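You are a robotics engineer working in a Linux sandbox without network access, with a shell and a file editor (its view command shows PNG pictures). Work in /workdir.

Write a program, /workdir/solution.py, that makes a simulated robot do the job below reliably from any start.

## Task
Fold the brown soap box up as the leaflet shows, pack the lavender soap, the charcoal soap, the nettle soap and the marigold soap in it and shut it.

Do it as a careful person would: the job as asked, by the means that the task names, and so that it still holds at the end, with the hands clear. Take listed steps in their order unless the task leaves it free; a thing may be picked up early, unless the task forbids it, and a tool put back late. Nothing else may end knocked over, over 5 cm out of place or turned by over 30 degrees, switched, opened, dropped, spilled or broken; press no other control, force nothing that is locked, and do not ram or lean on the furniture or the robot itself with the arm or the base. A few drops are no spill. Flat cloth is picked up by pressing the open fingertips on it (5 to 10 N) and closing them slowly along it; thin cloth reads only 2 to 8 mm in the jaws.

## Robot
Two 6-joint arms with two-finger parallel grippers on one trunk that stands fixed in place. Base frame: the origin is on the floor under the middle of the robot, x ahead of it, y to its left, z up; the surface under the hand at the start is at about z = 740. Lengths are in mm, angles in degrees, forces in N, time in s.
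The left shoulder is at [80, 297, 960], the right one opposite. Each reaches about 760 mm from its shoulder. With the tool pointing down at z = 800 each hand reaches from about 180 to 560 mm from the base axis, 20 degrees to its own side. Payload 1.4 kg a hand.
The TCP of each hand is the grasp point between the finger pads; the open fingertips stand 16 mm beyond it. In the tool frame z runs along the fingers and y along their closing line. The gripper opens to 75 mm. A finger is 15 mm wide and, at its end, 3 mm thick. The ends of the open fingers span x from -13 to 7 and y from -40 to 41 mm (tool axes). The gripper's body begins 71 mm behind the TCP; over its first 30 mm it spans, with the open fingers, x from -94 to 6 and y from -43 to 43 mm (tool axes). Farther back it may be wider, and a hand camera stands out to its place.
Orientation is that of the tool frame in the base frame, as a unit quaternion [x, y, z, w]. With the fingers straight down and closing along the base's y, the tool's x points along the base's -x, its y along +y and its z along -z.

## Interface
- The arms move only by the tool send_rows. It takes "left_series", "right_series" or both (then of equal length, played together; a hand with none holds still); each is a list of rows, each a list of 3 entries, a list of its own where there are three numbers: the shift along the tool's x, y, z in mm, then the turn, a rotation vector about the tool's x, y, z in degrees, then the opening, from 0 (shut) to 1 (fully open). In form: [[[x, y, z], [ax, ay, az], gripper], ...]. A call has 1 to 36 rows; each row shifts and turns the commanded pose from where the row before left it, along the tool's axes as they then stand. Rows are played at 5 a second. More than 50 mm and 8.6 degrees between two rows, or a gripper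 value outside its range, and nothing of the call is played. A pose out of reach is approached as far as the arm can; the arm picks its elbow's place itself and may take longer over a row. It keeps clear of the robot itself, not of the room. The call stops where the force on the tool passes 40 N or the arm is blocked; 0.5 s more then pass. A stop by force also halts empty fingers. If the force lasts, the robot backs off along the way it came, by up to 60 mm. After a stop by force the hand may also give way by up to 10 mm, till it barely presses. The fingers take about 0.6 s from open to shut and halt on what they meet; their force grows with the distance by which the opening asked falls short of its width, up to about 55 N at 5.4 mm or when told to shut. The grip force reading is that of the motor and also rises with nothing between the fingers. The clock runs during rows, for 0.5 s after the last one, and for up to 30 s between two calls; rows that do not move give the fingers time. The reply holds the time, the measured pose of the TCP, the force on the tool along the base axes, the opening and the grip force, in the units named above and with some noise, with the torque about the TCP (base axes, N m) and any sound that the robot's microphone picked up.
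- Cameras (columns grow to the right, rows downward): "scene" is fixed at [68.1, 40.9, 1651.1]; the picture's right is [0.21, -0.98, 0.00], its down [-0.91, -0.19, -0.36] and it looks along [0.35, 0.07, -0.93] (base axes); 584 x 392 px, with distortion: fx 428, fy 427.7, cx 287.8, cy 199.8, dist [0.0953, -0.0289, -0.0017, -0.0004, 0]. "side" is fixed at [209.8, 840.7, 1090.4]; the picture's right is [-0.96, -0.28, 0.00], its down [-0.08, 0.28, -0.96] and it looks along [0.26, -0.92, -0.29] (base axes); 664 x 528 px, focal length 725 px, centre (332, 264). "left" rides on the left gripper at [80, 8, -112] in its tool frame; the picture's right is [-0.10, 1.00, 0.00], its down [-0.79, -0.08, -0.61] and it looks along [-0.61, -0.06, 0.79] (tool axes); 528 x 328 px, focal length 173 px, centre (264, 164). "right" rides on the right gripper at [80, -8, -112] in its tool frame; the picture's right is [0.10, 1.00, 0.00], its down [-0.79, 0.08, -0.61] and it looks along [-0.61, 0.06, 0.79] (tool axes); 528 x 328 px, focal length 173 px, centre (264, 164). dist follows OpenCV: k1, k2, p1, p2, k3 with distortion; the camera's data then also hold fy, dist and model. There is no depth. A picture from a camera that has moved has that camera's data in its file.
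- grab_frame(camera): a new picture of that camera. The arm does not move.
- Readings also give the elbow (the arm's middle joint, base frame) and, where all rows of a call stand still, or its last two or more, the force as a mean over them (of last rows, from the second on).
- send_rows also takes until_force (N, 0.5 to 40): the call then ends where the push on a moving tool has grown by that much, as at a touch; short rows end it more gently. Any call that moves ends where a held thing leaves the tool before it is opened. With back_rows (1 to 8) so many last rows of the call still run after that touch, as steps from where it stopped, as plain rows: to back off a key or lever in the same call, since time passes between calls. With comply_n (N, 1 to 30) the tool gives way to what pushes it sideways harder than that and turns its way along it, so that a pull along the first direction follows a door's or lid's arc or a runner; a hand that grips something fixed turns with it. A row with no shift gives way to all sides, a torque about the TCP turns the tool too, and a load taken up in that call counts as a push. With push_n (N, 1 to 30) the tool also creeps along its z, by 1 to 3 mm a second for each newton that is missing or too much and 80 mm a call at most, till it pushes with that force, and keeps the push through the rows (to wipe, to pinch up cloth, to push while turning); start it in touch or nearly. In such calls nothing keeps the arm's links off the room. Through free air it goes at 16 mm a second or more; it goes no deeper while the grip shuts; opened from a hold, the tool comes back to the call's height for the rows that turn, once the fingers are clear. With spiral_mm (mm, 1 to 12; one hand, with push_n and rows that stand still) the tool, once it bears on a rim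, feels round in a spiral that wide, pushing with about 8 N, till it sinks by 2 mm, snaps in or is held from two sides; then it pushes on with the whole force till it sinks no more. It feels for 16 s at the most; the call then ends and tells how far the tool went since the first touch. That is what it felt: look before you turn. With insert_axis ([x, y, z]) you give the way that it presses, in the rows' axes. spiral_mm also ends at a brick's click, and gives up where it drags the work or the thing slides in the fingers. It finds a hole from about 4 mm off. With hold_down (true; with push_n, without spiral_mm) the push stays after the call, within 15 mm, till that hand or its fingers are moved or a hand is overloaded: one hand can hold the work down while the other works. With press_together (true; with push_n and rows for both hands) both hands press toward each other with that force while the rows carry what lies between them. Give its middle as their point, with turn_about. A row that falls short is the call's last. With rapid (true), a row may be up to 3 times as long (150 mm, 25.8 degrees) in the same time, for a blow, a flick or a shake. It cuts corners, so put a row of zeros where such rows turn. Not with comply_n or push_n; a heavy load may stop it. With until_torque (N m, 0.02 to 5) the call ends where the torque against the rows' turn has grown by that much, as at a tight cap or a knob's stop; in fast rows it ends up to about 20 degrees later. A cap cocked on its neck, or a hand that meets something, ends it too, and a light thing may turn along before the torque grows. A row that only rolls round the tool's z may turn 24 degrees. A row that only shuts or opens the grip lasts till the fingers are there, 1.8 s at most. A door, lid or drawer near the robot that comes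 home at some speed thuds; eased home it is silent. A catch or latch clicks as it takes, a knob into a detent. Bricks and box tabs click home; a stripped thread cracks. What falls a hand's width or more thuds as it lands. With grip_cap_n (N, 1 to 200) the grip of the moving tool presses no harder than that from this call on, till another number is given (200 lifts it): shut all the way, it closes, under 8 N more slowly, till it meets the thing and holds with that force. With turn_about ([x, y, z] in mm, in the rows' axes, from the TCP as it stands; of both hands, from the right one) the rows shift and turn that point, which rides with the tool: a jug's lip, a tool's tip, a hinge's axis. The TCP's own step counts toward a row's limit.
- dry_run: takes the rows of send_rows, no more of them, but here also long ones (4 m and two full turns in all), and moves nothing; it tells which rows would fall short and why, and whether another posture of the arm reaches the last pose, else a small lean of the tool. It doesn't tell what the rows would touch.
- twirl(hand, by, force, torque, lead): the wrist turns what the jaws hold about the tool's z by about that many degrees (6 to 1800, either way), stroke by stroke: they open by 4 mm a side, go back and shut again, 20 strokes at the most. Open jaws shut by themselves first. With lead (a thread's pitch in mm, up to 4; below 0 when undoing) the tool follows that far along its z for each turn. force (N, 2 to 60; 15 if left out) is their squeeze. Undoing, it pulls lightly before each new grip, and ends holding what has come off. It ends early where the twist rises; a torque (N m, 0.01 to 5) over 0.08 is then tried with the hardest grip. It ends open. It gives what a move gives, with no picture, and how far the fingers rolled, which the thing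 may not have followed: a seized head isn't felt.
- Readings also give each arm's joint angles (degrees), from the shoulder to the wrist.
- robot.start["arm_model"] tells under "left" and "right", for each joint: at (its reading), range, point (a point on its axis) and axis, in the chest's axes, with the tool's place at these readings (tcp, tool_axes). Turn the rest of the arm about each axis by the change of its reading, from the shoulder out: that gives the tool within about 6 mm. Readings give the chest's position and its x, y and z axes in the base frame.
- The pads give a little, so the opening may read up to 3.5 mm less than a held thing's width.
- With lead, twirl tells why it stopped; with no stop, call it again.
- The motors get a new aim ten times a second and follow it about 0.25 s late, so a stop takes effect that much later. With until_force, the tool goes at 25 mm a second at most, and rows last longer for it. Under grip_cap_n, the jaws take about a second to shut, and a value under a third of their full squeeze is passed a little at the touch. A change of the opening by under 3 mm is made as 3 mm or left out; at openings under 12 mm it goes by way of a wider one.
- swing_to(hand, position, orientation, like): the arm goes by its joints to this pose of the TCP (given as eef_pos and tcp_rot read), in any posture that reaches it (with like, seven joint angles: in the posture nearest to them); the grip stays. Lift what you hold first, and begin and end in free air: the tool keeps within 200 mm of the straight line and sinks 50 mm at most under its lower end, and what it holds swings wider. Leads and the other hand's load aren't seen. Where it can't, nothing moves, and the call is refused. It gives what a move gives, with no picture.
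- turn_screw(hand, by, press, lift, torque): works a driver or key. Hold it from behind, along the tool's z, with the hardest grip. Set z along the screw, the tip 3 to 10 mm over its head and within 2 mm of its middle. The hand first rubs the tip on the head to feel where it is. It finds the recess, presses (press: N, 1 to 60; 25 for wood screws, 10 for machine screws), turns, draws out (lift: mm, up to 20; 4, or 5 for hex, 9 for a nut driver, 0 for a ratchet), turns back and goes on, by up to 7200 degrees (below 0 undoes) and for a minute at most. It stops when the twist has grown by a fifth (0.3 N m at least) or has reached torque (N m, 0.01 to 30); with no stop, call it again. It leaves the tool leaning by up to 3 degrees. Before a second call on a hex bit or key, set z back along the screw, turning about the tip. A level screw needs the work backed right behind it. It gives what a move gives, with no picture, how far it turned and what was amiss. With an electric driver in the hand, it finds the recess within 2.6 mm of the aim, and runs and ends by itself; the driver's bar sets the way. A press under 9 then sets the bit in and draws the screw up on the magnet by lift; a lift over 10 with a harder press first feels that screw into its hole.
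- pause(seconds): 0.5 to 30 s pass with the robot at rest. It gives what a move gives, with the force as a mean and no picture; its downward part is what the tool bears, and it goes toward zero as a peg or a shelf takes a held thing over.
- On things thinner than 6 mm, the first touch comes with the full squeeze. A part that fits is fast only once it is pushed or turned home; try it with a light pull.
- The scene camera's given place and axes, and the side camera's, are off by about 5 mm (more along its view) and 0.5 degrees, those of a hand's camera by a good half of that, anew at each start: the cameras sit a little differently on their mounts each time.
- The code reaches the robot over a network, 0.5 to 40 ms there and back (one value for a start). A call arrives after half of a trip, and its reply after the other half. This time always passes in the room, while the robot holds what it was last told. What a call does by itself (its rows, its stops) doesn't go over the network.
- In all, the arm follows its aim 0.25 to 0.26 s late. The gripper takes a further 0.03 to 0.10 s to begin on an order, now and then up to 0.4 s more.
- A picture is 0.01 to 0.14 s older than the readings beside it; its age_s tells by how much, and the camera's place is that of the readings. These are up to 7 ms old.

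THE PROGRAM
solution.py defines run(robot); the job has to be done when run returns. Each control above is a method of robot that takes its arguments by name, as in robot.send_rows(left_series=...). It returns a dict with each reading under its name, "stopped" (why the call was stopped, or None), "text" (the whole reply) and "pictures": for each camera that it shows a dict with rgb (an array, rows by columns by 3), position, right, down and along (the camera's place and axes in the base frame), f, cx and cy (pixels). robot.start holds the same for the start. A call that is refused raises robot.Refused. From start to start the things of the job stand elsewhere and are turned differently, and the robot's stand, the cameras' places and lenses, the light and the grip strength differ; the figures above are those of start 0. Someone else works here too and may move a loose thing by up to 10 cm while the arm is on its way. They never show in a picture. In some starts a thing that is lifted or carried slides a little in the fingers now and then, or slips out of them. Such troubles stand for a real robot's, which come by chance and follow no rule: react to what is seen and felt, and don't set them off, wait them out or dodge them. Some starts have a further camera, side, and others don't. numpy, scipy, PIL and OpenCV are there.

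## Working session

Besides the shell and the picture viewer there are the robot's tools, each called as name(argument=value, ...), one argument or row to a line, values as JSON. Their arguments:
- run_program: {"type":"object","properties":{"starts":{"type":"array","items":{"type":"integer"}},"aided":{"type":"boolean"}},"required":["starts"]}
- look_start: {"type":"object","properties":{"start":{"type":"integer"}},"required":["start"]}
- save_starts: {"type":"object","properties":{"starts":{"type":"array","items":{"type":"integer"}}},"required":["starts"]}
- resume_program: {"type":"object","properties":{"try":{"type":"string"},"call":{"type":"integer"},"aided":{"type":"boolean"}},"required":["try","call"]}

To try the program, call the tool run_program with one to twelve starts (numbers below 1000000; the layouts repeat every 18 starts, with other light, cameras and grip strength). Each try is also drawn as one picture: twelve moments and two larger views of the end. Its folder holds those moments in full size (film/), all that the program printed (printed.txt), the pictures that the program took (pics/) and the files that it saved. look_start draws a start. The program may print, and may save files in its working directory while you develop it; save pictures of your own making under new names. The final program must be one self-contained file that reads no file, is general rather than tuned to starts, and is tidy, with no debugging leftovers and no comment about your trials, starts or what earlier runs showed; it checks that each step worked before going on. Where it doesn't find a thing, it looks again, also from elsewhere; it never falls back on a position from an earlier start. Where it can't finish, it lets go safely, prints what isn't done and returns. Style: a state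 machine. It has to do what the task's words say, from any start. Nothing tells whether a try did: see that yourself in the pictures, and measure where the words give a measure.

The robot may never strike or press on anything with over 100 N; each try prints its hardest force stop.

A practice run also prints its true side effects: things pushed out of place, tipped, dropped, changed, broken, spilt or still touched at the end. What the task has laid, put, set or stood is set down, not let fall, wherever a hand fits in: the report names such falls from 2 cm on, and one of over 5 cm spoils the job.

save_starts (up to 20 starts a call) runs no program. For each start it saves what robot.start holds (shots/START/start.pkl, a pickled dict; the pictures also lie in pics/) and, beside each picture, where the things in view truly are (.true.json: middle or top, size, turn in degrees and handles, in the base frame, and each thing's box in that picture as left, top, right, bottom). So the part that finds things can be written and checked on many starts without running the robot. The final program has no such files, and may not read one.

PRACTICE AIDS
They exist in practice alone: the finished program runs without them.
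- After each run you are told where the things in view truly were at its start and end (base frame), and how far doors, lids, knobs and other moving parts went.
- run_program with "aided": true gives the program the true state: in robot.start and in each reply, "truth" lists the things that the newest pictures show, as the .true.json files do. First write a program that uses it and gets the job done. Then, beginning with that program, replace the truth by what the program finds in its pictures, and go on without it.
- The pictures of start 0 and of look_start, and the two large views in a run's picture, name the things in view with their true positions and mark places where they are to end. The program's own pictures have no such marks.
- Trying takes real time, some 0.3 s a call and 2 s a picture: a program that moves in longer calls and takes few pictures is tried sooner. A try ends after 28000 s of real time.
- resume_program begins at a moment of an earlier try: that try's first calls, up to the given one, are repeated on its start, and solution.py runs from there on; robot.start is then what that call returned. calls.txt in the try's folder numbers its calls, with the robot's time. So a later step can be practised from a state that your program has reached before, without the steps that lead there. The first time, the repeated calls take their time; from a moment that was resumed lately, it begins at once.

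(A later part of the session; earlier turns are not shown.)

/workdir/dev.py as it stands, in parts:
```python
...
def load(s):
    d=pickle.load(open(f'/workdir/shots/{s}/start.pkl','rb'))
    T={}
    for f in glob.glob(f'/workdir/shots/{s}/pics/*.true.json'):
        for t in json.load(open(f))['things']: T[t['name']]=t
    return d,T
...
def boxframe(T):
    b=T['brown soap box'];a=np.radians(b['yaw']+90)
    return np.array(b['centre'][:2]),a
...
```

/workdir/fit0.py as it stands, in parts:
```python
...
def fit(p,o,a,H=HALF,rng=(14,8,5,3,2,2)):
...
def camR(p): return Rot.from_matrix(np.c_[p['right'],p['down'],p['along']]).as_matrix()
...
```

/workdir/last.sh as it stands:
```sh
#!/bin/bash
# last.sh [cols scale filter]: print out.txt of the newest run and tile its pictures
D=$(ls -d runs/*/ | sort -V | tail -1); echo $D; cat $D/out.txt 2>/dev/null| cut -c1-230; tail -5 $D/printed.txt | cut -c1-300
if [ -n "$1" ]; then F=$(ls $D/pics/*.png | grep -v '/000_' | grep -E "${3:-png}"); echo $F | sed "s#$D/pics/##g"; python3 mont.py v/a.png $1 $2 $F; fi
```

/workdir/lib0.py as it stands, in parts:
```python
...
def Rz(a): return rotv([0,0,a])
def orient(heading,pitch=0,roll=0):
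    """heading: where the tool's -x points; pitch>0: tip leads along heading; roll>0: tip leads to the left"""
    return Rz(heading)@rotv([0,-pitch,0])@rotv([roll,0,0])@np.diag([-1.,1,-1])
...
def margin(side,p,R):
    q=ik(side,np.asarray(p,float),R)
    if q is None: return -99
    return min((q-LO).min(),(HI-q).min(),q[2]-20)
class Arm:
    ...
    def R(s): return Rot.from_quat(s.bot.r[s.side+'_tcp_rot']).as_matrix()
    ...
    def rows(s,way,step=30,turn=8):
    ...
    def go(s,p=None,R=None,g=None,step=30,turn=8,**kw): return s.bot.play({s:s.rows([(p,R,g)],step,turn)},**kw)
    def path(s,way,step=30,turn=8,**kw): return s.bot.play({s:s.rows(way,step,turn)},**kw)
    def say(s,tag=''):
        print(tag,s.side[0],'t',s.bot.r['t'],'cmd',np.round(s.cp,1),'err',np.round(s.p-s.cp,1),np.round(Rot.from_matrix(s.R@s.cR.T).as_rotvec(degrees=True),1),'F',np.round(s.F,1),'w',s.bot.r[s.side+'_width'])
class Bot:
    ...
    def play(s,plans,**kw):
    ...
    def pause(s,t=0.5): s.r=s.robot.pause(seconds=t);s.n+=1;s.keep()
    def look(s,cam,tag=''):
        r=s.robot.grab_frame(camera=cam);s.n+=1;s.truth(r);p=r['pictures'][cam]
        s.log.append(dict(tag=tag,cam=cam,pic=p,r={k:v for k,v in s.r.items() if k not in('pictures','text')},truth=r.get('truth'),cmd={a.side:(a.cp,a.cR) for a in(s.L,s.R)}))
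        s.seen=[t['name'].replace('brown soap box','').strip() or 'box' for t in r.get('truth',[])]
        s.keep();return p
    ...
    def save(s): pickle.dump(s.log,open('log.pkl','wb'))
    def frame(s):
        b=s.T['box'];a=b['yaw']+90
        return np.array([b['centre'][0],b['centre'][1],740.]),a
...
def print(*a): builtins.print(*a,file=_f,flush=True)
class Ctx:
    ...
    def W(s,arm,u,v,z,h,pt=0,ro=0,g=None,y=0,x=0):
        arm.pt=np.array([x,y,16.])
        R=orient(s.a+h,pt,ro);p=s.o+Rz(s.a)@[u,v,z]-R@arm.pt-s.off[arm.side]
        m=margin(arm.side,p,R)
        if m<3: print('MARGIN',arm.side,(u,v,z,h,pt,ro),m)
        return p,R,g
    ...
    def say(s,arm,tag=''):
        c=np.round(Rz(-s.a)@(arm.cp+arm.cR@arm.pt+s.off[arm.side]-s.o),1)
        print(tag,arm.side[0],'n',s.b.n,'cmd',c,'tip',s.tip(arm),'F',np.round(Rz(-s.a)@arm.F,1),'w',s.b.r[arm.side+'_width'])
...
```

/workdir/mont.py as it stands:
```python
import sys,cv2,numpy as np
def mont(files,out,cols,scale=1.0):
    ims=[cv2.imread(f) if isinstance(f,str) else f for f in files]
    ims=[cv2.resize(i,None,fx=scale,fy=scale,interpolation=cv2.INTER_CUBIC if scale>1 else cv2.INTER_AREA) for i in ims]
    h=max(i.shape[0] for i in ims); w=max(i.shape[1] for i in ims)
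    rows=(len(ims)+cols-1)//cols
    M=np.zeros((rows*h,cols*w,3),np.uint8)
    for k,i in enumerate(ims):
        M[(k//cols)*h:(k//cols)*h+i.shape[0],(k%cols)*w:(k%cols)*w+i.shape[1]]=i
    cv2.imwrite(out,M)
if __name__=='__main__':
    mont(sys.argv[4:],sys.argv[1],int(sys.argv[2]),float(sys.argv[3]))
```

View /workdir/v/b.png

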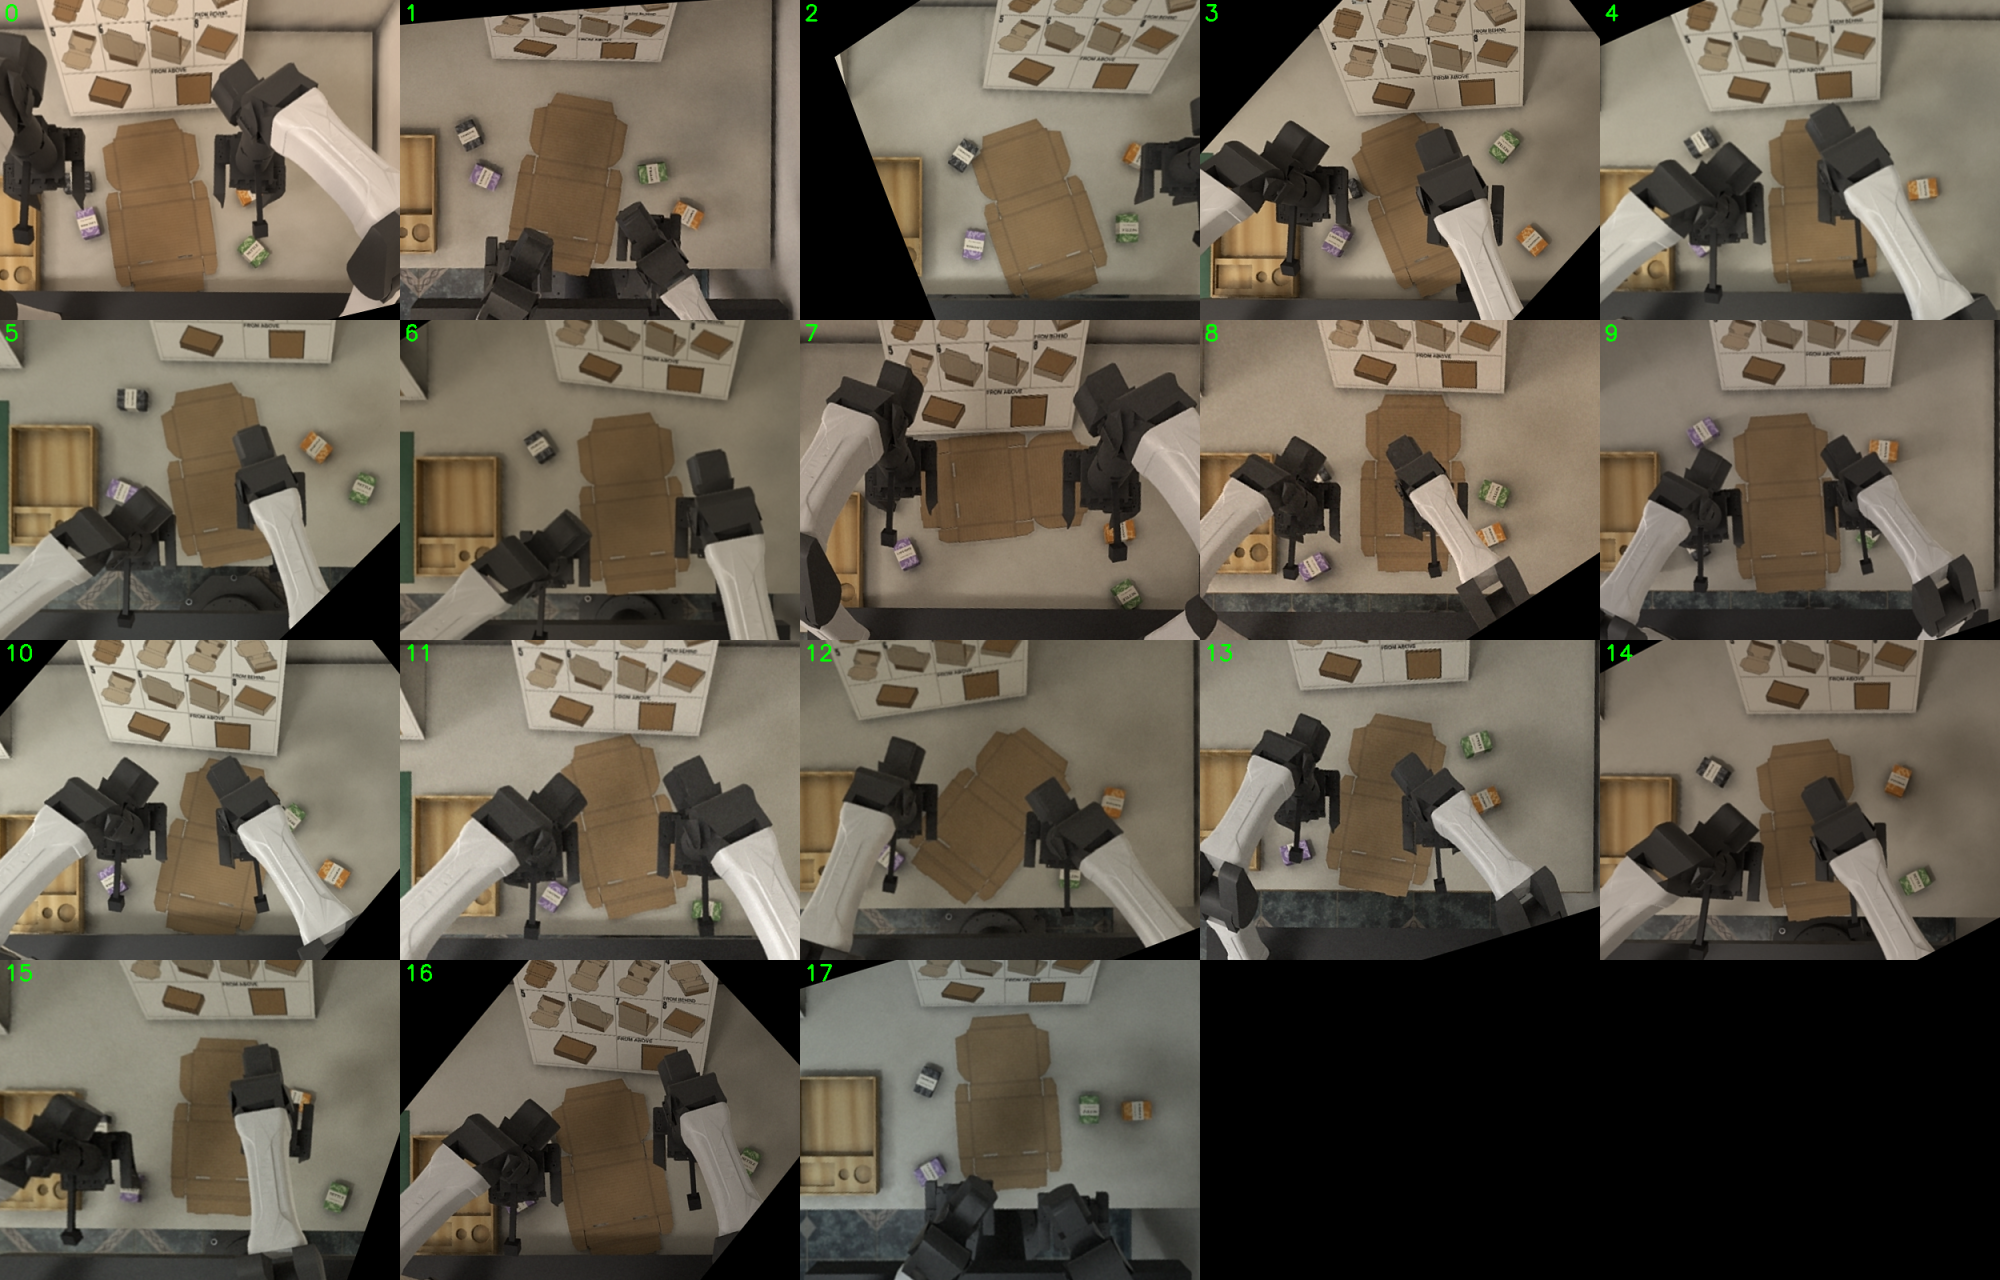

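```bash
cd /workdir && cat > e3.py <<'E'
def run(robot):
    c=Ctx(robot,{'right':np.array([-1,-4.5,-1.5]),'left':np.array([2,3,0.])});b=c.b;L,R=b.L,b.R;W=c.W
    w=lambda v,z,h=8,pt=0,ro=30,x=0:W(R,x*-1.0,-130.7+v,z,h,pt,ro,1,-37.5,x)
    b.play({L:L.rows([W(L,0,20,60,0,0,-15,0)]),R:R.rows([w(-15,100)])})
    L.go(*W(L,0,20,-20,0,0,-15),step=10);b.pause();c.say(L)
    def st(t=''):
        b.look('right');d=Rz(-c.a)@Rot.from_matrix(R.R@R.cR.T).as_rotvec(degrees=True)
        c.say(R,t+' side %.1f z %.0f drot %s'%(b.T['right side']['now'],b.T['right side']['pivot'][2],np.round(d,1)))
    R.path([w(-15,40),w(-15,10)]);R.go(*w(-13,-5),step=5);st('down')
    R.go(*w(45,-5),step=8);st('push')
    R.go(*w(45,-5,8,10,x=6),turn=4);st('pitch')
    R.go(*w(45,-5,8,18,x=6),turn=4);st('pitch')
    R.go(*w(45,-3,-5,18,x=0),turn=4);st('yaw')
    R.go(*w(45,-3,-18,18,x=0),turn=4);st('yaw')
    for z in (6,14,22,30):
        R.go(*w(45,z,-18,18),step=4);st('up')
    R.go(*w(55,30,0,0),step=4);st('up')
    R.go(*w(65,30,0,0),step=4);st('up')
    b.look('side')
    R.go(*w(-15,30,0,0),step=10);st('back')
    b.save()
E
cat lib0.py e3.py > solution.py
```

```text
(no output)
```

run_program(
  starts=[0],
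  aided=true,
)

```text
start 0: the program ran to its end; ended at 23 s after 31 calls; force stops 0; side effects: soap box is still touched; picture: runs/011_start0/film.png
truly, at the start (base frame, mm): brown soap box middle [325.0, 96.0, 741.0], turned -82.0 degrees; lavender soap middle [343.0, 277.0, 752.0], turned 17.0 degrees; brown soap box inside top [326.0, 96.0, 743.0], turned -82.0 degrees; charcoal soap middle [444.0, 305.0, 752.0], turned -85.0 degrees; nettle soap middle [276.0, -133.0, 752.0], turned -134.0 degrees; marigold soap middle [426.0, -130.0, 752.0], turned 116.0 degrees; brown soap box right side middle [341.0, -14.0, 741.0], turned to 0.0 degrees (shut 90.0, open 0.0); brown soap box right front ear middle [247.0, -28.0, 741.0], turned to 0.0 degrees (shut 90.0, open 0.0); brown soap box right back ear middle [433.0, 0.0, 741.0], turned to 0.0 degrees (shut 90.0, open 0.0); brown soap box front wall middle [232.0, 82.0, 741.0], turned to -0.0 degrees (shut 90.0, open 0.0); brown soap box left side middle [308.0, 206.0, 741.0], turned to 0.0 degrees (shut 90.0, open 0.0); brown soap box wall top middle [209.0, 79.0, 741.0], turned to 0.0 degrees (shut 90.0, open 0.0); brown soap box inner wall middle [187.0, 75.0, 741.0], turned to 0.0 degrees (shut 90.0, open 0.0); brown soap box back wall middle [417.0, 110.0, 741.0], turned to -0.0 degrees (shut 90.0, open 0.0); brown soap box left front ear middle [214.0, 192.0, 741.0], turned to 0.0 degrees (shut 90.0, open 0.0); brown soap box left back ear middle [400.0, 219.0, 741.0], turned to 0.0 degrees (shut 90.0, open 0.0)
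truly, at the end (base frame, mm): brown soap box middle [325.0, 96.0, 741.0], turned -82.0 degrees; lavender soap middle [343.0, 277.0, 752.0], turned 17.0 degrees; brown soap box inside top [326.0, 96.0, 743.0], turned -82.0 degrees; charcoal soap middle [444.0, 305.0, 752.0], turned -85.0 degrees; nettle soap middle [276.0, -133.0, 752.0], turned -134.0 degrees; marigold soap middle [426.0, -130.0, 752.0], turned 116.0 degrees; brown soap box right side middle [341.0, -14.0, 742.0], turned to 0.7 degrees (shut 90.0, open 0.0); brown soap box left side middle [308.0, 206.0, 741.0], turned to 0.1 degrees (shut 90.0, open 0.0); brown soap box front wall middle [232.0, 82.0, 741.0], turned to 0.0 degrees (shut 90.0, open 0.0); brown soap box back wall middle [417.0, 110.0, 741.0], turned to 0.1 degrees (shut 90.0, open 0.0); brown soap box right back ear middle [433.0, 0.0, 742.0], turned to 0.1 degrees (shut 90.0, open 0.0); brown soap box right front ear middle [247.0, -28.0, 742.0], turned to 0.0 degrees (shut 90.0, open 0.0); brown soap box wall top middle [209.0, 79.0, 742.0], turned to -0.0 degrees (shut 90.0, open 0.0); brown soap box left back ear middle [400.0, 219.0, 742.0], turned to 0.1 degrees (shut 90.0, open 0.0); brown soap box left front ear middle [215.0, 192.0, 742.0], turned to 0.0 degrees (shut 90.0, open 0.0); brown soap box inner wall middle [187.0, 75.0, 742.0], turned to -0.0 degrees (shut 90.0, open 0.0)
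truly, parts that move: brown soap box right side turns from 90 (shut) to 0 (open) degrees: 0 at the start, 0 to 2.4 on the way, 0.7 at the end; brown soap box right front ear turns from 90 (shut) to 0 (open) degrees: 0 at the start, 0 to 0 on the way, 0 at the end; brown soap box right back ear turns from 90 (shut) to 0 (open) degrees: 0 at the start, 0 to 0.1 on the way, 0.1 at the end; brown soap box front wall turns from 90 (shut) to 0 (open) degrees: -0 at the start, -0 to -0 on the way, 0 at the end; brown soap box left side turns from 90 (shut) to 0 (open) degrees: 0 at the start, 0 to 0.1 on the way, 0.1 at the end; brown soap box wall top turns from 90 (shut) to 0 (open) degrees: 0 at the start, 0 to 0 on the way, -0 at the end; brown soap box inner wall turns from 90 (shut) to 0 (open) degrees: 0 at the start, 0 to 0 on the way, -0 at the end; brown soap box back wall turns from 90 (shut) to 0 (open) degrees: -0 at the start, -0 to 0.1 on the way, 0.1 at the end
```

```bash
cd /workdir && ./last.sh 4 0.8
```

```text
runs/011_start0/
 l n 3 cmd [  0.  20. -20.] tip [ 0.2 19.   1.4] F [-2.7  5.5 17.7] w 0.0
down side 0.0 z 741 drot [ 0.1 -0.1  0. ] r n 6 cmd [  -0.  -143.7   -5. ] tip [   1.1 -143.3   -0.4] F [-1.  -0.2  2.1] w 74.9
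push side -0.0 z 741 drot [-7.3  0.7 -2.6] r n 8 cmd [ -0.  -85.7  -5. ] tip [   2.1 -127.9    0.3] F [ -1.9 -11.4   8.8] w 74.9
pitch side 2.3 z 741 drot [-7.7  1.4 -3.9] r n 10 cmd [ -6.  -85.7  -5. ] tip [  -3.5 -128.5    0.2] F [ 2.9 -8.5 10.5] w 74.9
pitch side 2.4 z 741 drot [-7.7 -1.  -4.8] r n 12 cmd [ -6.  -85.7  -5. ] tip [   7.  -127.6    0.7] F [ 4.6 -8.9  9.4] w 74.9
yaw side 1.2 z 741 drot [-7.3 -3.8 -4.4] r n 14 cmd [ -0.  -85.7  -3. ] tip [  23.7 -127.3    3.3] F [ 1.5 -9.1  9.4] w 74.9
yaw side 1.2 z 741 drot [-7.9 -4.1 -4.2] r n 16 cmd [ -0.  -85.7  -3. ] tip [  23.6 -128.5    3.6] F [ -2.4 -11.9  10.6] w 74.9
up side 1.3 z 741 drot [-7.9 -4.1 -4.2] r n 18 cmd [ -0.  -85.7   6. ] tip [  23.7 -128.7    4. ] F [-0.7 -9.1  6.2] w 74.9
up side 1.3 z 741 drot [-7.9 -4.  -4.3] r n 20 cmd [ -0.  -85.7  14. ] tip [  22.5 -128.8    4.9] F [ 5.9 -5.8 -1.4] w 74.9
up side 1.2 z 741 drot [-9.1 -0.6 -3.3] r n 22 cmd [ -0.  -85.7  22. ] tip [   4.  -129.5    5.7] F [ 1.5 -5.2 -2.2] w 74.9
up side 0.7 z 741 drot [-2.9  0.9 -0.4] r n 24 cmd [ -0.  -85.7  30. ] tip [ -4.6 -97.7  23.6] F [ 1.3 -0.3 -1.9] w 74.9
up side 0.7 z 741 drot [ 0.1 -0.3 -0.2] r n 26 cmd [  0.  -75.7  30. ] tip [ -2.1 -74.6  31.5] F [-7.8 -3.7  0.6] w 74.9
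up side 0.7 z 741 drot [ 0.6 -0.4 -0.1] r n 28 cmd [  0.  -65.7  30. ] tip [  0.1 -65.3  31.8] F [ 2.9 -0.1 -0.4] w 74.9
back side 0.7 z 741 drot [-0.3 -0.  -0.3] r n 31 cmd [   0.  -145.7   30. ] tip [   0.4 -145.4   26.5] F [ 2.6  2.  -0.6] w 74.9
007_right.png 009_right.png 012_right.png 014_right.png 016_right.png 018_right.png 020_right.png 023_right.png 025_right.png 027_right.png 029_right.png 031_right.png 032_side.png 035_right.png
```

View /workdir/v/a.png

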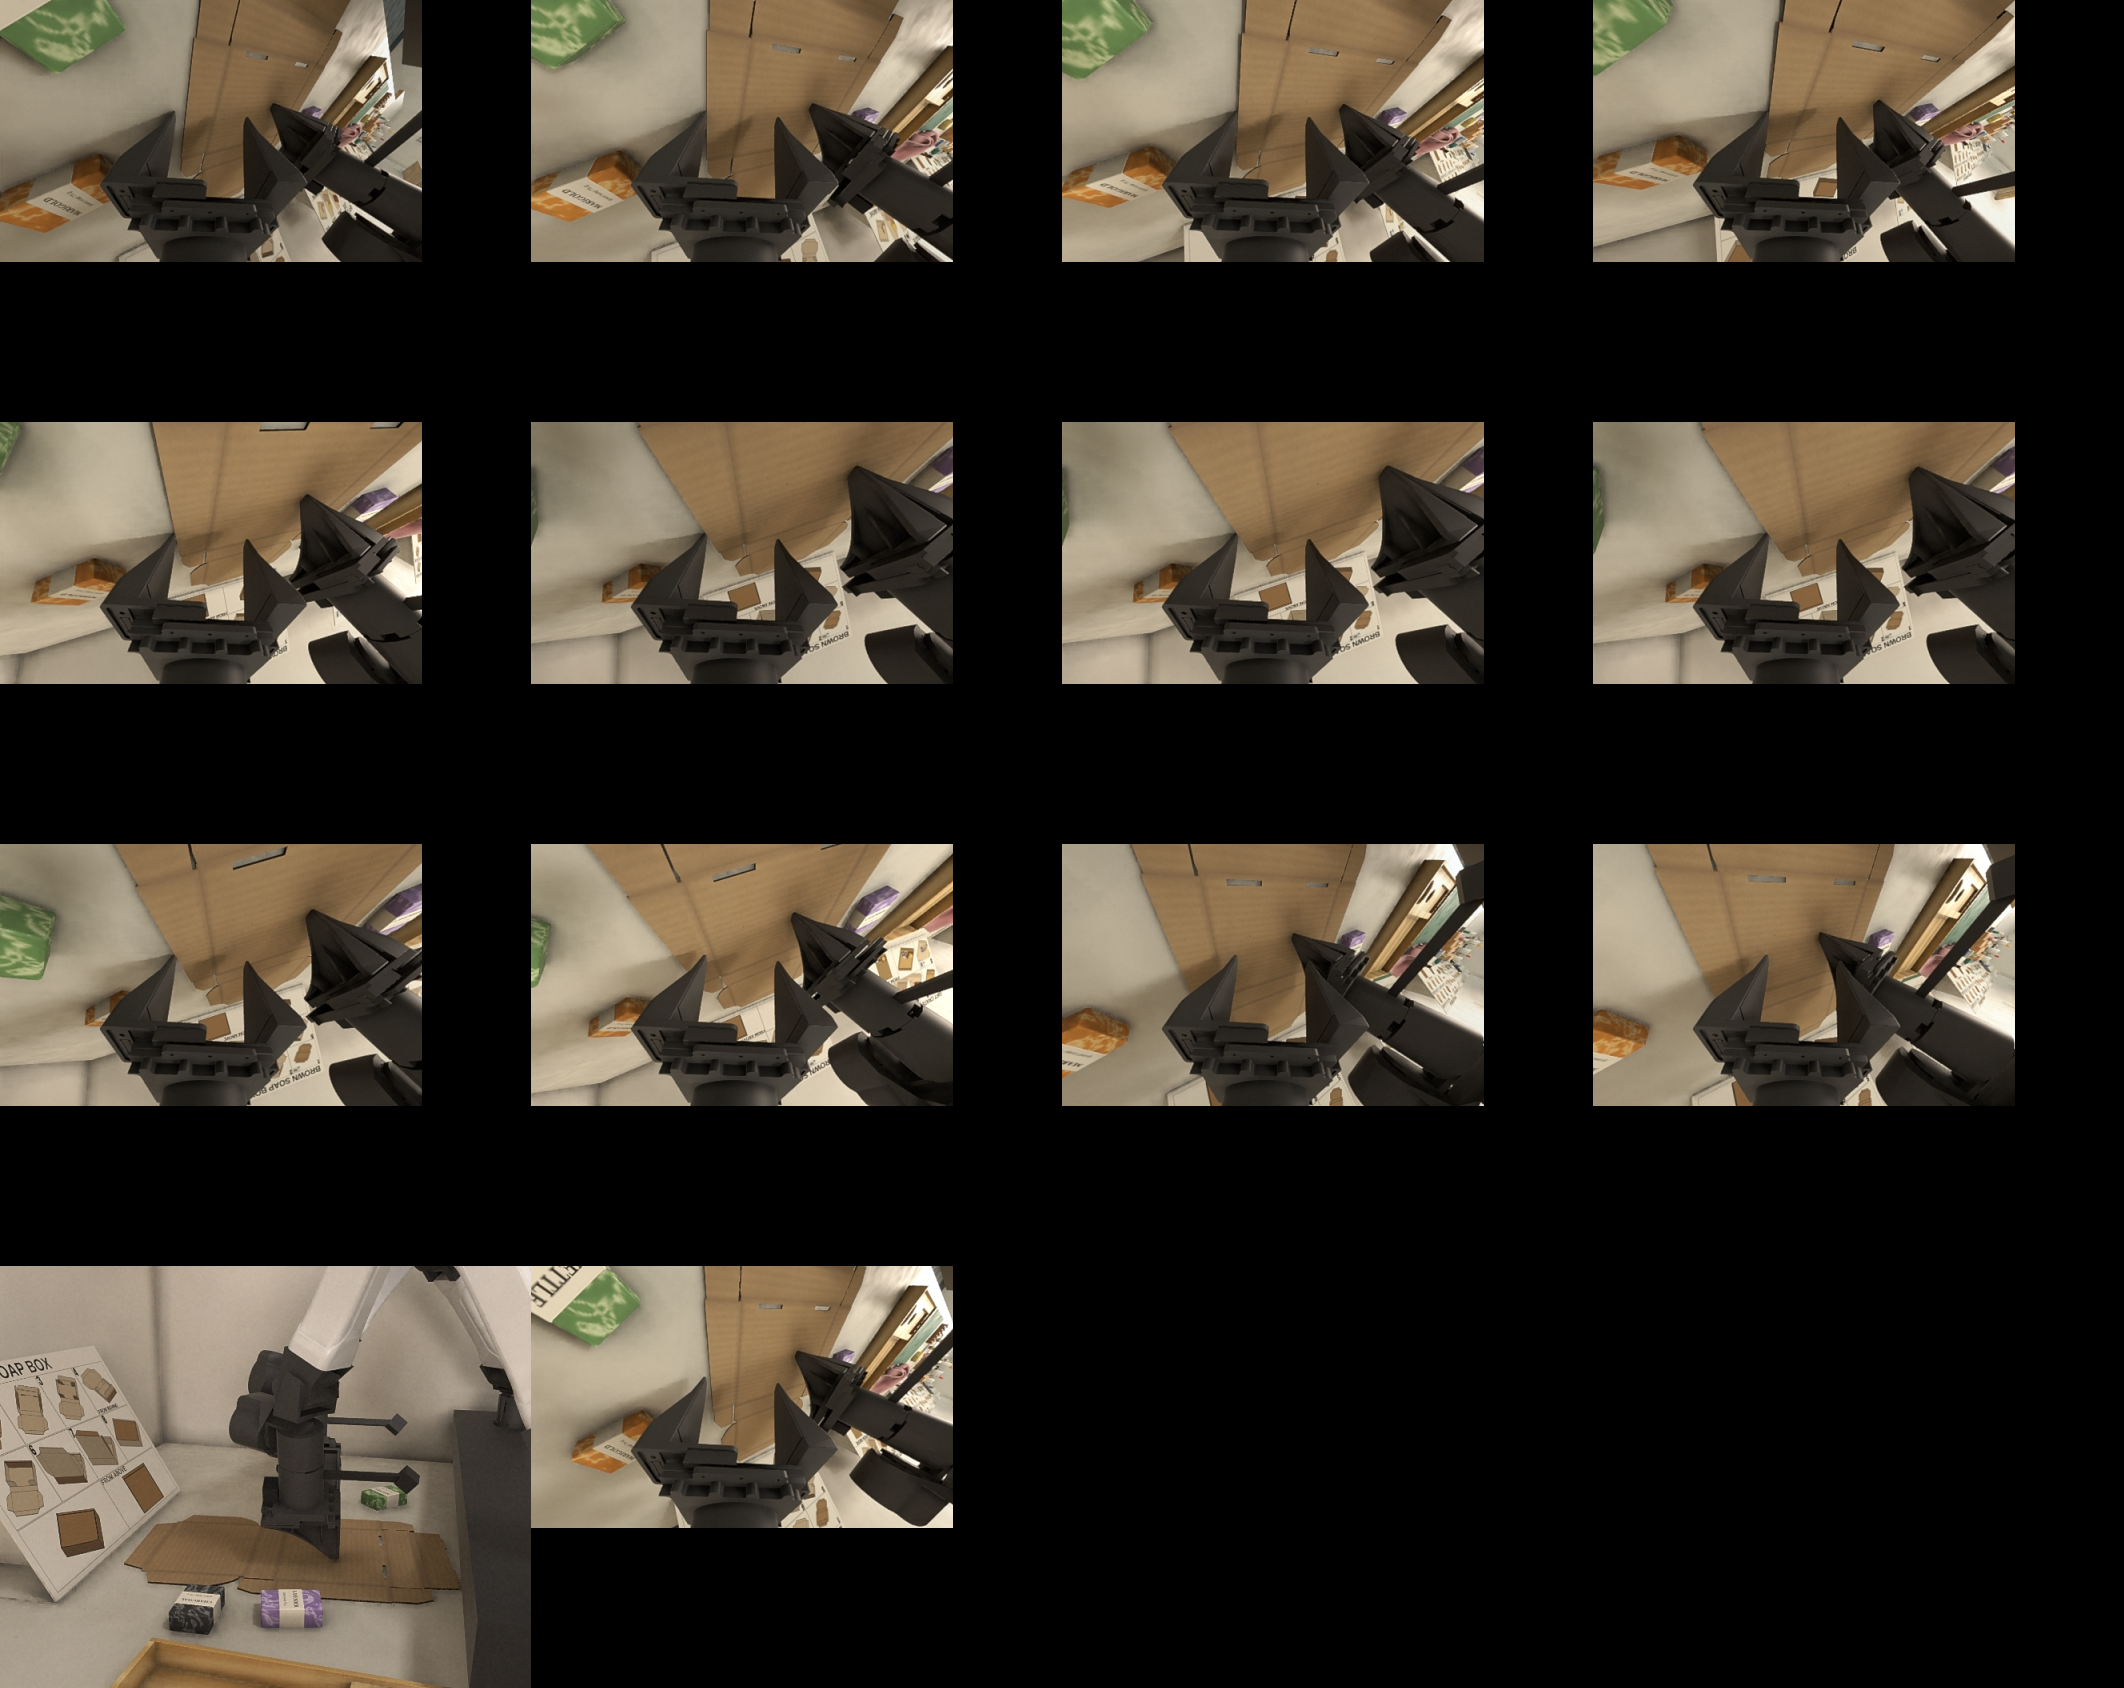

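```bash
cd /workdir
cat > e3.py <<'E'
def run(robot):
    c=Ctx(robot,{'right':np.array([-1,-4.5,-1.5]),'left':np.array([2,3,0.])});b=c.b;L,R=b.L,b.R;W=c.W
    d=np.array([-0.6,-0.8]);e=np.array([106.5,123])
    def w(s,z,be=0): return W(L,*(e+d*s-[36*(1-np.cos(np.radians(be))),0]),z,-37,0,-25,1,37.5)
    b.play({R:R.rows([W(R,-10,0,60,0,10,15,0)]),L:L.rows([w(-15,100)])})
    R.go(*W(R,-10,0,-20,0,10,15),step=10);b.pause();c.say(R)
    def st(t=''):
        b.look('left');d=Rz(-c.a)@Rot.from_matrix(L.R@L.cR.T).as_rotvec(degrees=True)
        c.say(L,t+' side %.1f ear %.1f drot %s'%(b.T['left side']['now'],b.T['left back ear']['now'],np.round(d,1)))
    L.path([w(-15,40),w(-15,10)]);L.go(*w(-13,-5),step=5)
    L.go(*w(35,-5),step=6);st()
    for z,be in[(14,10),(22,20),(30,35),(36,50)]:
        L.go(*w(35,z,be),step=4);st()
    L.go(*w(-20,36),step=10);st('free');b.pause(5);st('free')
    L.go(*w(-20,70))
    p=lambda u,z,ro=-30:W(L,u,114,z,-90,0,ro,0)
    L.go(*p(135,70));L.go(*p(130,6),step=10);st('behind')
    for u,z in[(105,8),(90,18),(75,25),(50,25),(35,22)]:
        L.go(*p(u,z),step=5);st('push')
        L.go(*p(max(u+45,100),z),step=10);st('free')
    b.pause(10);st('free')
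    b.save()
E
cat lib0.py e3.py > solution.py
```

```text
(no output)
```

run_program(
  starts=[0],
  aided=true,
)

```text
start 0: the program ran to its end; ended at 58 s after 45 calls; force stops 0; side effects: soap box is still touched; picture: runs/012_start0/film.png
truly, at the start (base frame, mm): brown soap box middle [325.0, 96.0, 741.0], turned -82.0 degrees; lavender soap middle [343.0, 277.0, 752.0], turned 17.0 degrees; brown soap box inside top [326.0, 96.0, 743.0], turned -82.0 degrees; charcoal soap middle [444.0, 305.0, 752.0], turned -85.0 degrees; nettle soap middle [276.0, -133.0, 752.0], turned -134.0 degrees; marigold soap middle [426.0, -130.0, 752.0], turned 116.0 degrees; brown soap box right side middle [341.0, -14.0, 741.0], turned to 0.0 degrees (shut 90.0, open 0.0); brown soap box right front ear middle [247.0, -28.0, 741.0], turned to 0.0 degrees (shut 90.0, open 0.0); brown soap box right back ear middle [433.0, 0.0, 741.0], turned to 0.0 degrees (shut 90.0, open 0.0); brown soap box front wall middle [232.0, 82.0, 741.0], turned to -0.0 degrees (shut 90.0, open 0.0); brown soap box left side middle [308.0, 206.0, 741.0], turned to 0.0 degrees (shut 90.0, open 0.0); brown soap box wall top middle [209.0, 79.0, 741.0], turned to 0.0 degrees (shut 90.0, open 0.0); brown soap box inner wall middle [187.0, 75.0, 741.0], turned to 0.0 degrees (shut 90.0, open 0.0); brown soap box back wall middle [417.0, 110.0, 741.0], turned to -0.0 degrees (shut 90.0, open 0.0); brown soap box left front ear middle [214.0, 192.0, 741.0], turned to 0.0 degrees (shut 90.0, open 0.0); brown soap box left back ear middle [400.0, 219.0, 741.0], turned to 0.0 degrees (shut 90.0, open 0.0)
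truly, at the end (base frame, mm): brown soap box middle [322.0, 99.0, 741.0], turned -79.0 degrees; lavender soap middle [343.0, 277.0, 752.0], turned 17.0 degrees; brown soap box inside top [324.0, 100.0, 743.0], turned -79.0 degrees; charcoal soap middle [444.0, 305.0, 752.0], turned -85.0 degrees; nettle soap middle [276.0, -133.0, 752.0], turned -134.0 degrees; marigold soap middle [426.0, -130.0, 752.0], turned 116.0 degrees; brown soap box left back ear middle [392.0, 225.0, 748.0], turned to 17.7 degrees (shut 90.0, open 0.0); brown soap box left lid wing middle [485.0, 233.0, 741.0], turned to 0.0 degrees (shut 90.0, open 0.0); brown soap box front wall middle [230.0, 82.0, 742.0], turned to 0.0 degrees (shut 90.0, open 0.0); brown soap box back wall middle [414.0, 117.0, 741.0], turned to 0.0 degrees (shut 90.0, open 0.0); brown soap box right side middle [343.0, -10.0, 741.0], turned to 0.0 degrees (shut 90.0, open 0.0); brown soap box wall top middle [207.0, 78.0, 742.0], turned to -0.0 degrees (shut 90.0, open 0.0); brown soap box left side middle [301.0, 209.0, 741.0], turned to 0.0 degrees (shut 90.0, open 0.0); brown soap box lid middle [501.0, 133.0, 741.0], turned to -0.0 degrees (shut 90.0, open 0.0); brown soap box inner wall middle [185.0, 74.0, 742.0], turned to -0.0 degrees (shut 90.0, open 0.0); brown soap box right front ear middle [249.0, -27.0, 742.0], turned to 0.0 degrees (shut 90.0, open 0.0)
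truly, parts that move: brown soap box right side turns from 90 (shut) to 0 (open) degrees: 0 at the start, 0 to 0 on the way, 0 at the end; brown soap box right front ear turns from 90 (shut) to 0 (open) degrees: 0 at the start, 0 to 0 on the way, 0 at the end; brown soap box right back ear turns from 90 (shut) to 0 (open) degrees: 0 at the start, 0 to 0 on the way, 0 at the end; brown soap box front wall turns from 90 (shut) to 0 (open) degrees: -0 at the start, -0 to -0 on the way, 0 at the end; brown soap box left side turns from 90 (shut) to 0 (open) degrees: 0 at the start, 0 to 7.6 on the way, 0 at the end; brown soap box wall top turns from 90 (shut) to 0 (open) degrees: 0 at the start, 0 to 0 on the way, -0 at the end; brown soap box inner wall turns from 90 (shut) to 0 (open) degrees: 0 at the start, 0 to 0 on the way, -0 at the end; brown soap box back wall turns from 90 (shut) to 0 (open) degrees: -0 at the start, -0 to 0.1 on the way, 0 at the end
```

```bash
cd /workdir && ./last.sh 5 0.55 left
```

```text
runs/012_start0/
 r n 3 cmd [-10.   0. -20.] tip [-8.1  1.8  4. ] F [-3.9 -4.4  9.6] w 0.0
 side 0.0 ear -0.0 drot [ 4.4 -4.5  0.5] l n 7 cmd [85.5 95.  -5. ] tip [110.7 121.9  -0.1] F [5.7 6.9 3.7] w 74.9
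 side 1.8 ear 9.7 drot [ 4.6 -4.8  0.1] l n 9 cmd [85. 95. 14.] tip [110.  121.6   9.1] F [ 4.5  7.4 -0.5] w 74.9
 side 4.8 ear 19.9 drot [ 4.6 -4.8  0. ] l n 11 cmd [83.3 95.  22. ] tip [108.2 120.3  18.2] F [4.  4.9 0.5] w 74.9
 side 6.2 ear 33.7 drot [ 4.5 -4.8 -0.1] l n 13 cmd [79. 95. 30.] tip [103.2 119.1  28.5] F [5.4 4.2 0. ] w 74.9
 side 7.6 ear 45.6 drot [ 4.5 -5.1 -0.2] l n 15 cmd [72.6 95.  36. ] tip [ 97.5 117.3  36.2] F [4.9 5.  2.2] w 74.9
free side 0.9 ear 19.5 drot [ 1.3 -0.4 -0.1] l n 17 cmd [118.5 139.   36. ] tip [119.1 143.   37.3] F [-9.5  0.3  1.2] w 74.9
free side 0.9 ear 19.5 drot [ 1.  -0.5 -0.1] l n 19 cmd [118.5 139.   36. ] tip [119.6 142.1  37.9] F [-2.2  0.1  0.2] w 74.9
MARGIN left (135, 114, 70, -90, 0, -30) -15.2695930574517
   ! 21 ['left hand out of reach, approached as far as the arm can: row 5 (row 5: joint 4 at its end (1 is at the shoulder); short by 6.0 mm and 6.0 degrees)']
   stopped: None
MARGIN left (130, 114, 6, -90, 0, -30) -2.6323319979245383
   ! 22 ['left hand out of reach, approached as far as the arm can: row 6 (row 6: joint 4 at its end (1 is at the shoulder); short by 9.0 mm and 3.0 degrees)']
   stopped: None
behind side 0.9 ear 19.5 drot [0. 0. 0.] l n 23 cmd [122.5 114.2  32.7] tip [122.5 114.2  32.7] F [-0.7  0.6  0.6] w 0.0
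push side 0.5 ear 3.8 drot [-0.   0.5  0.2] l n 25 cmd [105. 114.   8.] tip [104.  115.4   6. ] F [-10.1   5.1   2.9] w 0.0
MARGIN left (150, 114, 8, -90, 0, -30) -99
   ! 26 ['left hand out of reach, approached as far as the arm can: row 3 (row 3: joint 4 at its end (1 is at the shoulder); short by 8.0 mm and 0.0 degrees)']
   stopped: None
free side 0.5 ear 12.3 drot [0. 0. 0.] l n 27 cmd [124.5 113.6   6.8] tip [124.5 113.6   6.8] F [-3.9  0.1  0.7] w 0.0
push side 0.0 ear 25.2 drot [-1.  -4.1 -0.7] l n 29 cmd [ 90. 114.  18.] tip [110.1 116.3  12.9] F [6.9 0.7 0.6] w 0.0
MARGIN left (135, 114, 18, -90, 0, -30) -6.495290119100545
   ! 30 ['left hand out of reach, approached as far as the arm can: row 4 (row 4: joint 4 at its end (1 is at the shoulder); short by 7.0 mm and 0.0 degrees)']
   stopped: None
free side 0.0 ear 18.2 drot [0. 0. 0.] l n 31 cmd [121.6 115.   17. ] tip [121.6 115.   17. ] F [-7.5  2.1  1.4] w 0.0
push side 0.1 ear 33.7 drot [-1.1 -5.7 -0.6] l n 33 cmd [ 75. 114.  25.] tip [103.5 117.5  22.9] F [6.  1.9 2.4] w 0.0
MARGIN left (120, 114, 25, -90, 0, -30) -1.2965778794078773
free side 0.0 ear 17.7 drot [ 0.8 -0.6 -0.5] l n 35 cmd [120. 114.  25.] tip [118.4 117.6  24. ] F [ 8.9 -3.3 -1.2] w 0.0
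push side 0.0 ear 17.7 drot [ 0.1  0.8 -0.1] l n 37 cmd [ 50. 114.  25.] tip [ 47.2 116.8  23.2] F [ 4.5 -1.3 -1. ] w 0.0
free side 0.0 ear 17.7 drot [-0.7  0.1  0.3] l n 39 cmd [100. 114.  25.] tip [ 99.  112.9  24.8] F [-6.3  2.2  0.9] w 0.0
push side 0.0 ear 17.7 drot [ 0.1  0.9 -0.2] l n 41 cmd [ 35. 114.  22.] tip [ 33.1 116.9  19.4] F [ 1.1 -0.5  1.4] w 0.0
free side 0.0 ear 17.7 drot [-0.6  0.1  0.2] l n 43 cmd [100. 114.  22.] tip [ 98.4 113.3  21.2] F [-11.1   4.1   1.1] w 0.0
free side 0.0 ear 17.7 drot [-0.7  0.1  0.3] l n 45 cmd [100. 114.  22.] tip [ 98.9 113.2  21.4] F [-2.7  0.7  0.5] w 0.0
008_left.png 011_left.png 013_left.png 015_left.png 017_left.png 020_left.png 023_left.png 027_left.png 030_left.png 032_left.png 034_left.png 036_left.png 039_left.png 041_left.png 043_left.png 046_left.png 048_left.png 051_left.png 054_left.png
```

```bash
cd /workdir && cat > t1.py <<'E'
from fit0 import *
for s in range(18):
    d,T=load(s);o,a=boxframe(T)
    R=np.array([[np.cos(a),np.sin(a)],[-np.sin(a),np.cos(a)]])
    so={n[:3]:tuple(int(x) for x in R@(np.array(T[n+' soap']['centre'][:2])-o)) for n in('lavender','charcoal','nettle','marigold') if n+' soap' in T}
    print(s,o,round(np.degrees(a)),so)
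    for c in('left','right'):
        p0=d['pictures'][c]
        try:
            p,tgt,r0,XX=fit(p0,o,a,rng=(20,14,8,5,3,2,2))
            Rd=camR(p)@camR(p0).T;tcp=np.array(d[c+'_eef_pos'])
            print('    ',c,len(r0),'rms %.2f'%np.sqrt(np.median(r0**2)),'rot',np.round(Rot.from_matrix(Rd).as_rotvec(degrees=True),1),'dtcp',np.round(p['position']+Rd@(tcp-p0['position'])-tcp,1))
        except Exception as e: print('    ',c,'fail')
E
python3 t1.py 2>&1 | grep -v Warn
```

```text
  return _methods._mean(a, axis=axis, dtype=dtype,
  ret = ret.dtype.type(ret / rcount)
0 [325.  96.] 8 {'lav': (43, 176), 'cha': (146, 190), 'net': (-80, -219), 'mar': (68, -237)}
     left 336 rms 0.13 rot [ 0.2 -0.1  1.1] dtcp [ 2.6  2.4 -0.7]
     right 267 rms 0.16 rot [ 1.3  0.5 -1.3] dtcp [-1.  -2.9 -2.4]
1 [368.  81.] -10 {'lav': (44, 207), 'cha': (138, 266), 'net': (128, -196), 'mar': (40, -301)}
     left 12 rms 0.16 rot [ 7.4  3.8 -0.8] dtcp [ 31.5 -22.7  10.7]
     right 297 rms 0.24 rot [-0.2  0.2 -3.6] dtcp [-1.3  0.2 -5.6]
2 [ 318. -109.] 19 {'lav': (32, 180), 'cha': (249, 132), 'net': (-51, -191), 'mar': (104, -278)}
     left 249 rms 0.12 rot [-0.2 -0.4 -1. ] dtcp [-13.6   9.6  18.5]
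     right 15 rms 0.17 rot [-3.7  1.  -1.1] dtcp [-10.9   9.   24.8]
3 [341. -75.] 23 {'lav': (53, 223), 'cha': (158, 158), 'net': (109, -247), 'mar': (-131, -220)}
     left 279 rms 0.11 rot [-1.4 -2.8  0.4] dtcp [-7.3 -2.2  2.7]
     right 47 rms 0.19 rot [-3.6  0.3 -1. ] dtcp [-6.5 12.1  7.9]
4 [309. -66.] 4 {'lav': (-8, 285), 'cha': (234, 281), 'net': (-18, -167), 'mar': (87, -252)}
     left 301 rms 0.11 rot [-0.9 -1.6  2.3] dtcp [-1.3  0.4 -0.2]
     right 276 rms 0.22 rot [-0.9 -1.   0.8] dtcp [ 0.8 -3.2  1.8]
5 [433. -65.] 11 {'lav': (59, 239), 'cha': (277, 177), 'net': (-38, -338), 'mar': (82, -245)}
     left 314 rms 0.12 rot [-0.3 -1.8  1.5] dtcp [-2.5 -1.5  2. ]
     right 185 rms 0.17 rot [ 0.6 -2.5  1.7] dtcp [-0.3 -3.4 -1.1]
6 [381. -82.] 6 {'lav': (-48, 279), 'cha': (221, 211), 'net': (-102, -214), 'mar': (-1, -209)}
     left 325 rms 0.09 rot [ 0.8 -2.8 -0.6] dtcp [-0.5  2.2  4.2]
     right 334 rms 0.25 rot [-1.8  3.2 -2.2] dtcp [ 3.2 -5.6  5.8]
7 [480.  54.] -84 {'lav': (-204, -150), 'cha': (-235, 0), 'net': (323, -304), 'mar': (322, -147)}
     left 329 rms 0.12 rot [-0.1 -4.1  0.7] dtcp [-2.   0.5  2. ]
     right 348 rms 0.10 rot [-0.2 -0.3  0.7] dtcp [ 1.4 -0.2  0.2]
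8 [430. -37.] 0 {'lav': (-150, 242), 'cha': (72, 242), 'net': (33, -201), 'mar': (-73, -191)}
     left 317 rms 0.13 rot [-0.6 -0.3  0.3] dtcp [-2.8 -2.5  4.9]
     right 263 rms 0.33 rot [-1.3 -0.2 -0.2] dtcp [ 4.4 -6.5 -5. ]
9 [374.  34.] 4 {'lav': (245, 189), 'cha': (-30, 227), 'net': (-29, -206), 'mar': (169, -252)}
     left 305 rms 0.11 rot [-4.2 -4.   2.8] dtcp [-10.6  -7.2   3.5]
     right 312 rms 0.22 rot [0.2 0.2 3.2] dtcp [ 1.2 -3.7  1.1]
10 [312. -22.] -12 {'lav': (-70, 235), 'cha': (55, 242), 'net': (170, -163), 'mar': (60, -295)}
     left 233 rms 0.26 rot [ 0.4 -3.3  0.2] dtcp [-5.4 -7.7  3.3]
     right 33 rms 0.25 rot [2.1 2.1 5.3] dtcp [ 17.9 -11.7  -5.4]
11 [378. -70.] 13 {'lav': (-71, 205), 'cha': (35, 222), 'net': (-188, -153), 'mar': (-42, -197)}
     left 0 rms nan rot [0. 0. 0.] dtcp [0. 0. 0.]
     right 354 rms 0.16 rot [-1.2 -2.2 -2. ] dtcp [-3.9  3.   0.8]
12 [403.  59.] -38 {'lav': (-177, 135), 'cha': (-72, 171), 'net': (61, -244), 'mar': (265, -220)}
     left 278 rms 0.16 rot [ 1.7 -0.7 -1.3] dtcp [-2.1  2.2  4.5]
     right 349 rms 0.12 rot [-0.2  0.4 -3.6] dtcp [-2.8  3.5  3.8]
13 [420.  43.] -10 {'lav': (-100, 201), 'cha': (18, 206), 'net': (244, -191), 'mar': (111, -236)}
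     left 291 rms 0.28 rot [2.3 1.1 0.3] dtcp [0.7 5.8 7.2]
     right 222 rms 0.23 rot [ 1.5 -4.7  1.2] dtcp [-5.1  4.  -0.7]
14 [372. -44.] 8 {'lav': (57, 259), 'cha': (230, 220), 'net': (-99, -236), 'mar': (150, -227)}
     left 298 rms 0.10 rot [ 2.7  1.4 -2.8] dtcp [ 0.  15.6 -0.7]
     right 290 rms 0.16 rot [-0.7  1.1  2.4] dtcp [-1.9 -5.4  3.3]
15 [414. -55.] -2 {'lav': (-101, 220), 'cha': (40, 305), 'net': (-103, -285), 'mar': (131, -175)}
     left 328 rms 0.14 rot [-1.7 -0.6  3.2] dtcp [-1.1 -0.5 -3.2]
     right 264 rms 0.30 rot [ 1.7  2.9 -3.4] dtcp [-2.4  0.1  6.1]
16 [312. -43.] 11 {'lav': (26, 234), 'cha': (156, 150), 'net': (9, -333), 'mar': (44, -244)}
     left 276 rms 0.20 rot [1.7 1.8 2.5] dtcp [ 6.1 15.2 -0.6]
     right 161 rms 0.30 rot [-2.2  1.1 -0.1] dtcp [ 0.7 -1.8  4.7]
17 [475. -24.] 4 {'lav': (-95, 202), 'cha': (128, 192), 'net': (30, -203), 'mar': (19, -322)}
     left 117 rms 0.29 rot [-1.9 -2.1  1.6] dtcp [-6.8 -9.9 15.4]
     right 0 rms nan rot [0. 0. 0.] dtcp [0. 0. 0.]
```

```bash
cd /workdir && cat > e4.py <<'E'
def run(robot):
    b=Bot(robot);L,R=b.L,b.R
    rng=np.random.default_rng(3)
    park={L:(np.array([300,330,940.]),orient(0,10)),R:(np.array([300,-330,940.]),orient(0,10))}
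    b.play({a:a.rows([park[a]],45) for a in(L,R)})
    b.look('scene','park');o,al=b.frame()
    r=robot.dry_run(right_series=[[[0,0,10],[0,0,0],1]]);print(r.keys(),r['text'])
    def dry(a,way):
        ser=[];p,Rr=a.cp,a.cR
        for q,Q in way:
            ser.append([(Rr.T@(np.array(q)-p)).tolist(),Rot.from_matrix(Rr.T@Q).as_rotvec(degrees=True).tolist(),0.]);p,Rr=np.array(q,float),Q
        print(robot.dry_run(**{a.side+'_series':ser})['text'][:600])
    dry(R,[([330,-100,800],orient(0))]+[([x,-100,800],orient(0)) for x in range(300,150,-5)])
    dry(R,[([330,-100,760],orient(90))]+[([x,-100,760],orient(90)) for x in range(300,150,-5)])
    dry(R,[([330,-100,840],orient(90))]+[([x,-100,840],orient(90)) for x in range(300,150,-5)])
    dry(R,[([330,-100,980],orient(90)),([160,-100,980],orient(90))]+[([160,-100,z],orient(90)) for z in range(970,850,-5)])
    for a in(L,R):
        sg=1 if a is L else -1;k=0;last=park[a]
        while k<14:
            Q=orient(-sg*rng.uniform(-20,100),rng.uniform(-15,30),rng.uniform(-30,30))
            p=o+Rz(al)@[rng.uniform(-60,90),sg*rng.uniform(-30,130),rng.uniform(70,170)]
            cam=p+Q@[100,0,-112]
            if cam[0]<230 or (p+Q@[0,0,-200])[0]<260 or p[0]<270: continue
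            if min(margin(a.side,w[0],w[1]) for w in a.rows([(p,Q)]))<6: continue
            a.go(p,Q,step=40);b.pause();b.look(a.side,k);k+=1
        a.go(*park[a],step=40)
    b.save()
E
cat lib0.py e4.py > solution.py
```

```text
(no output)
```

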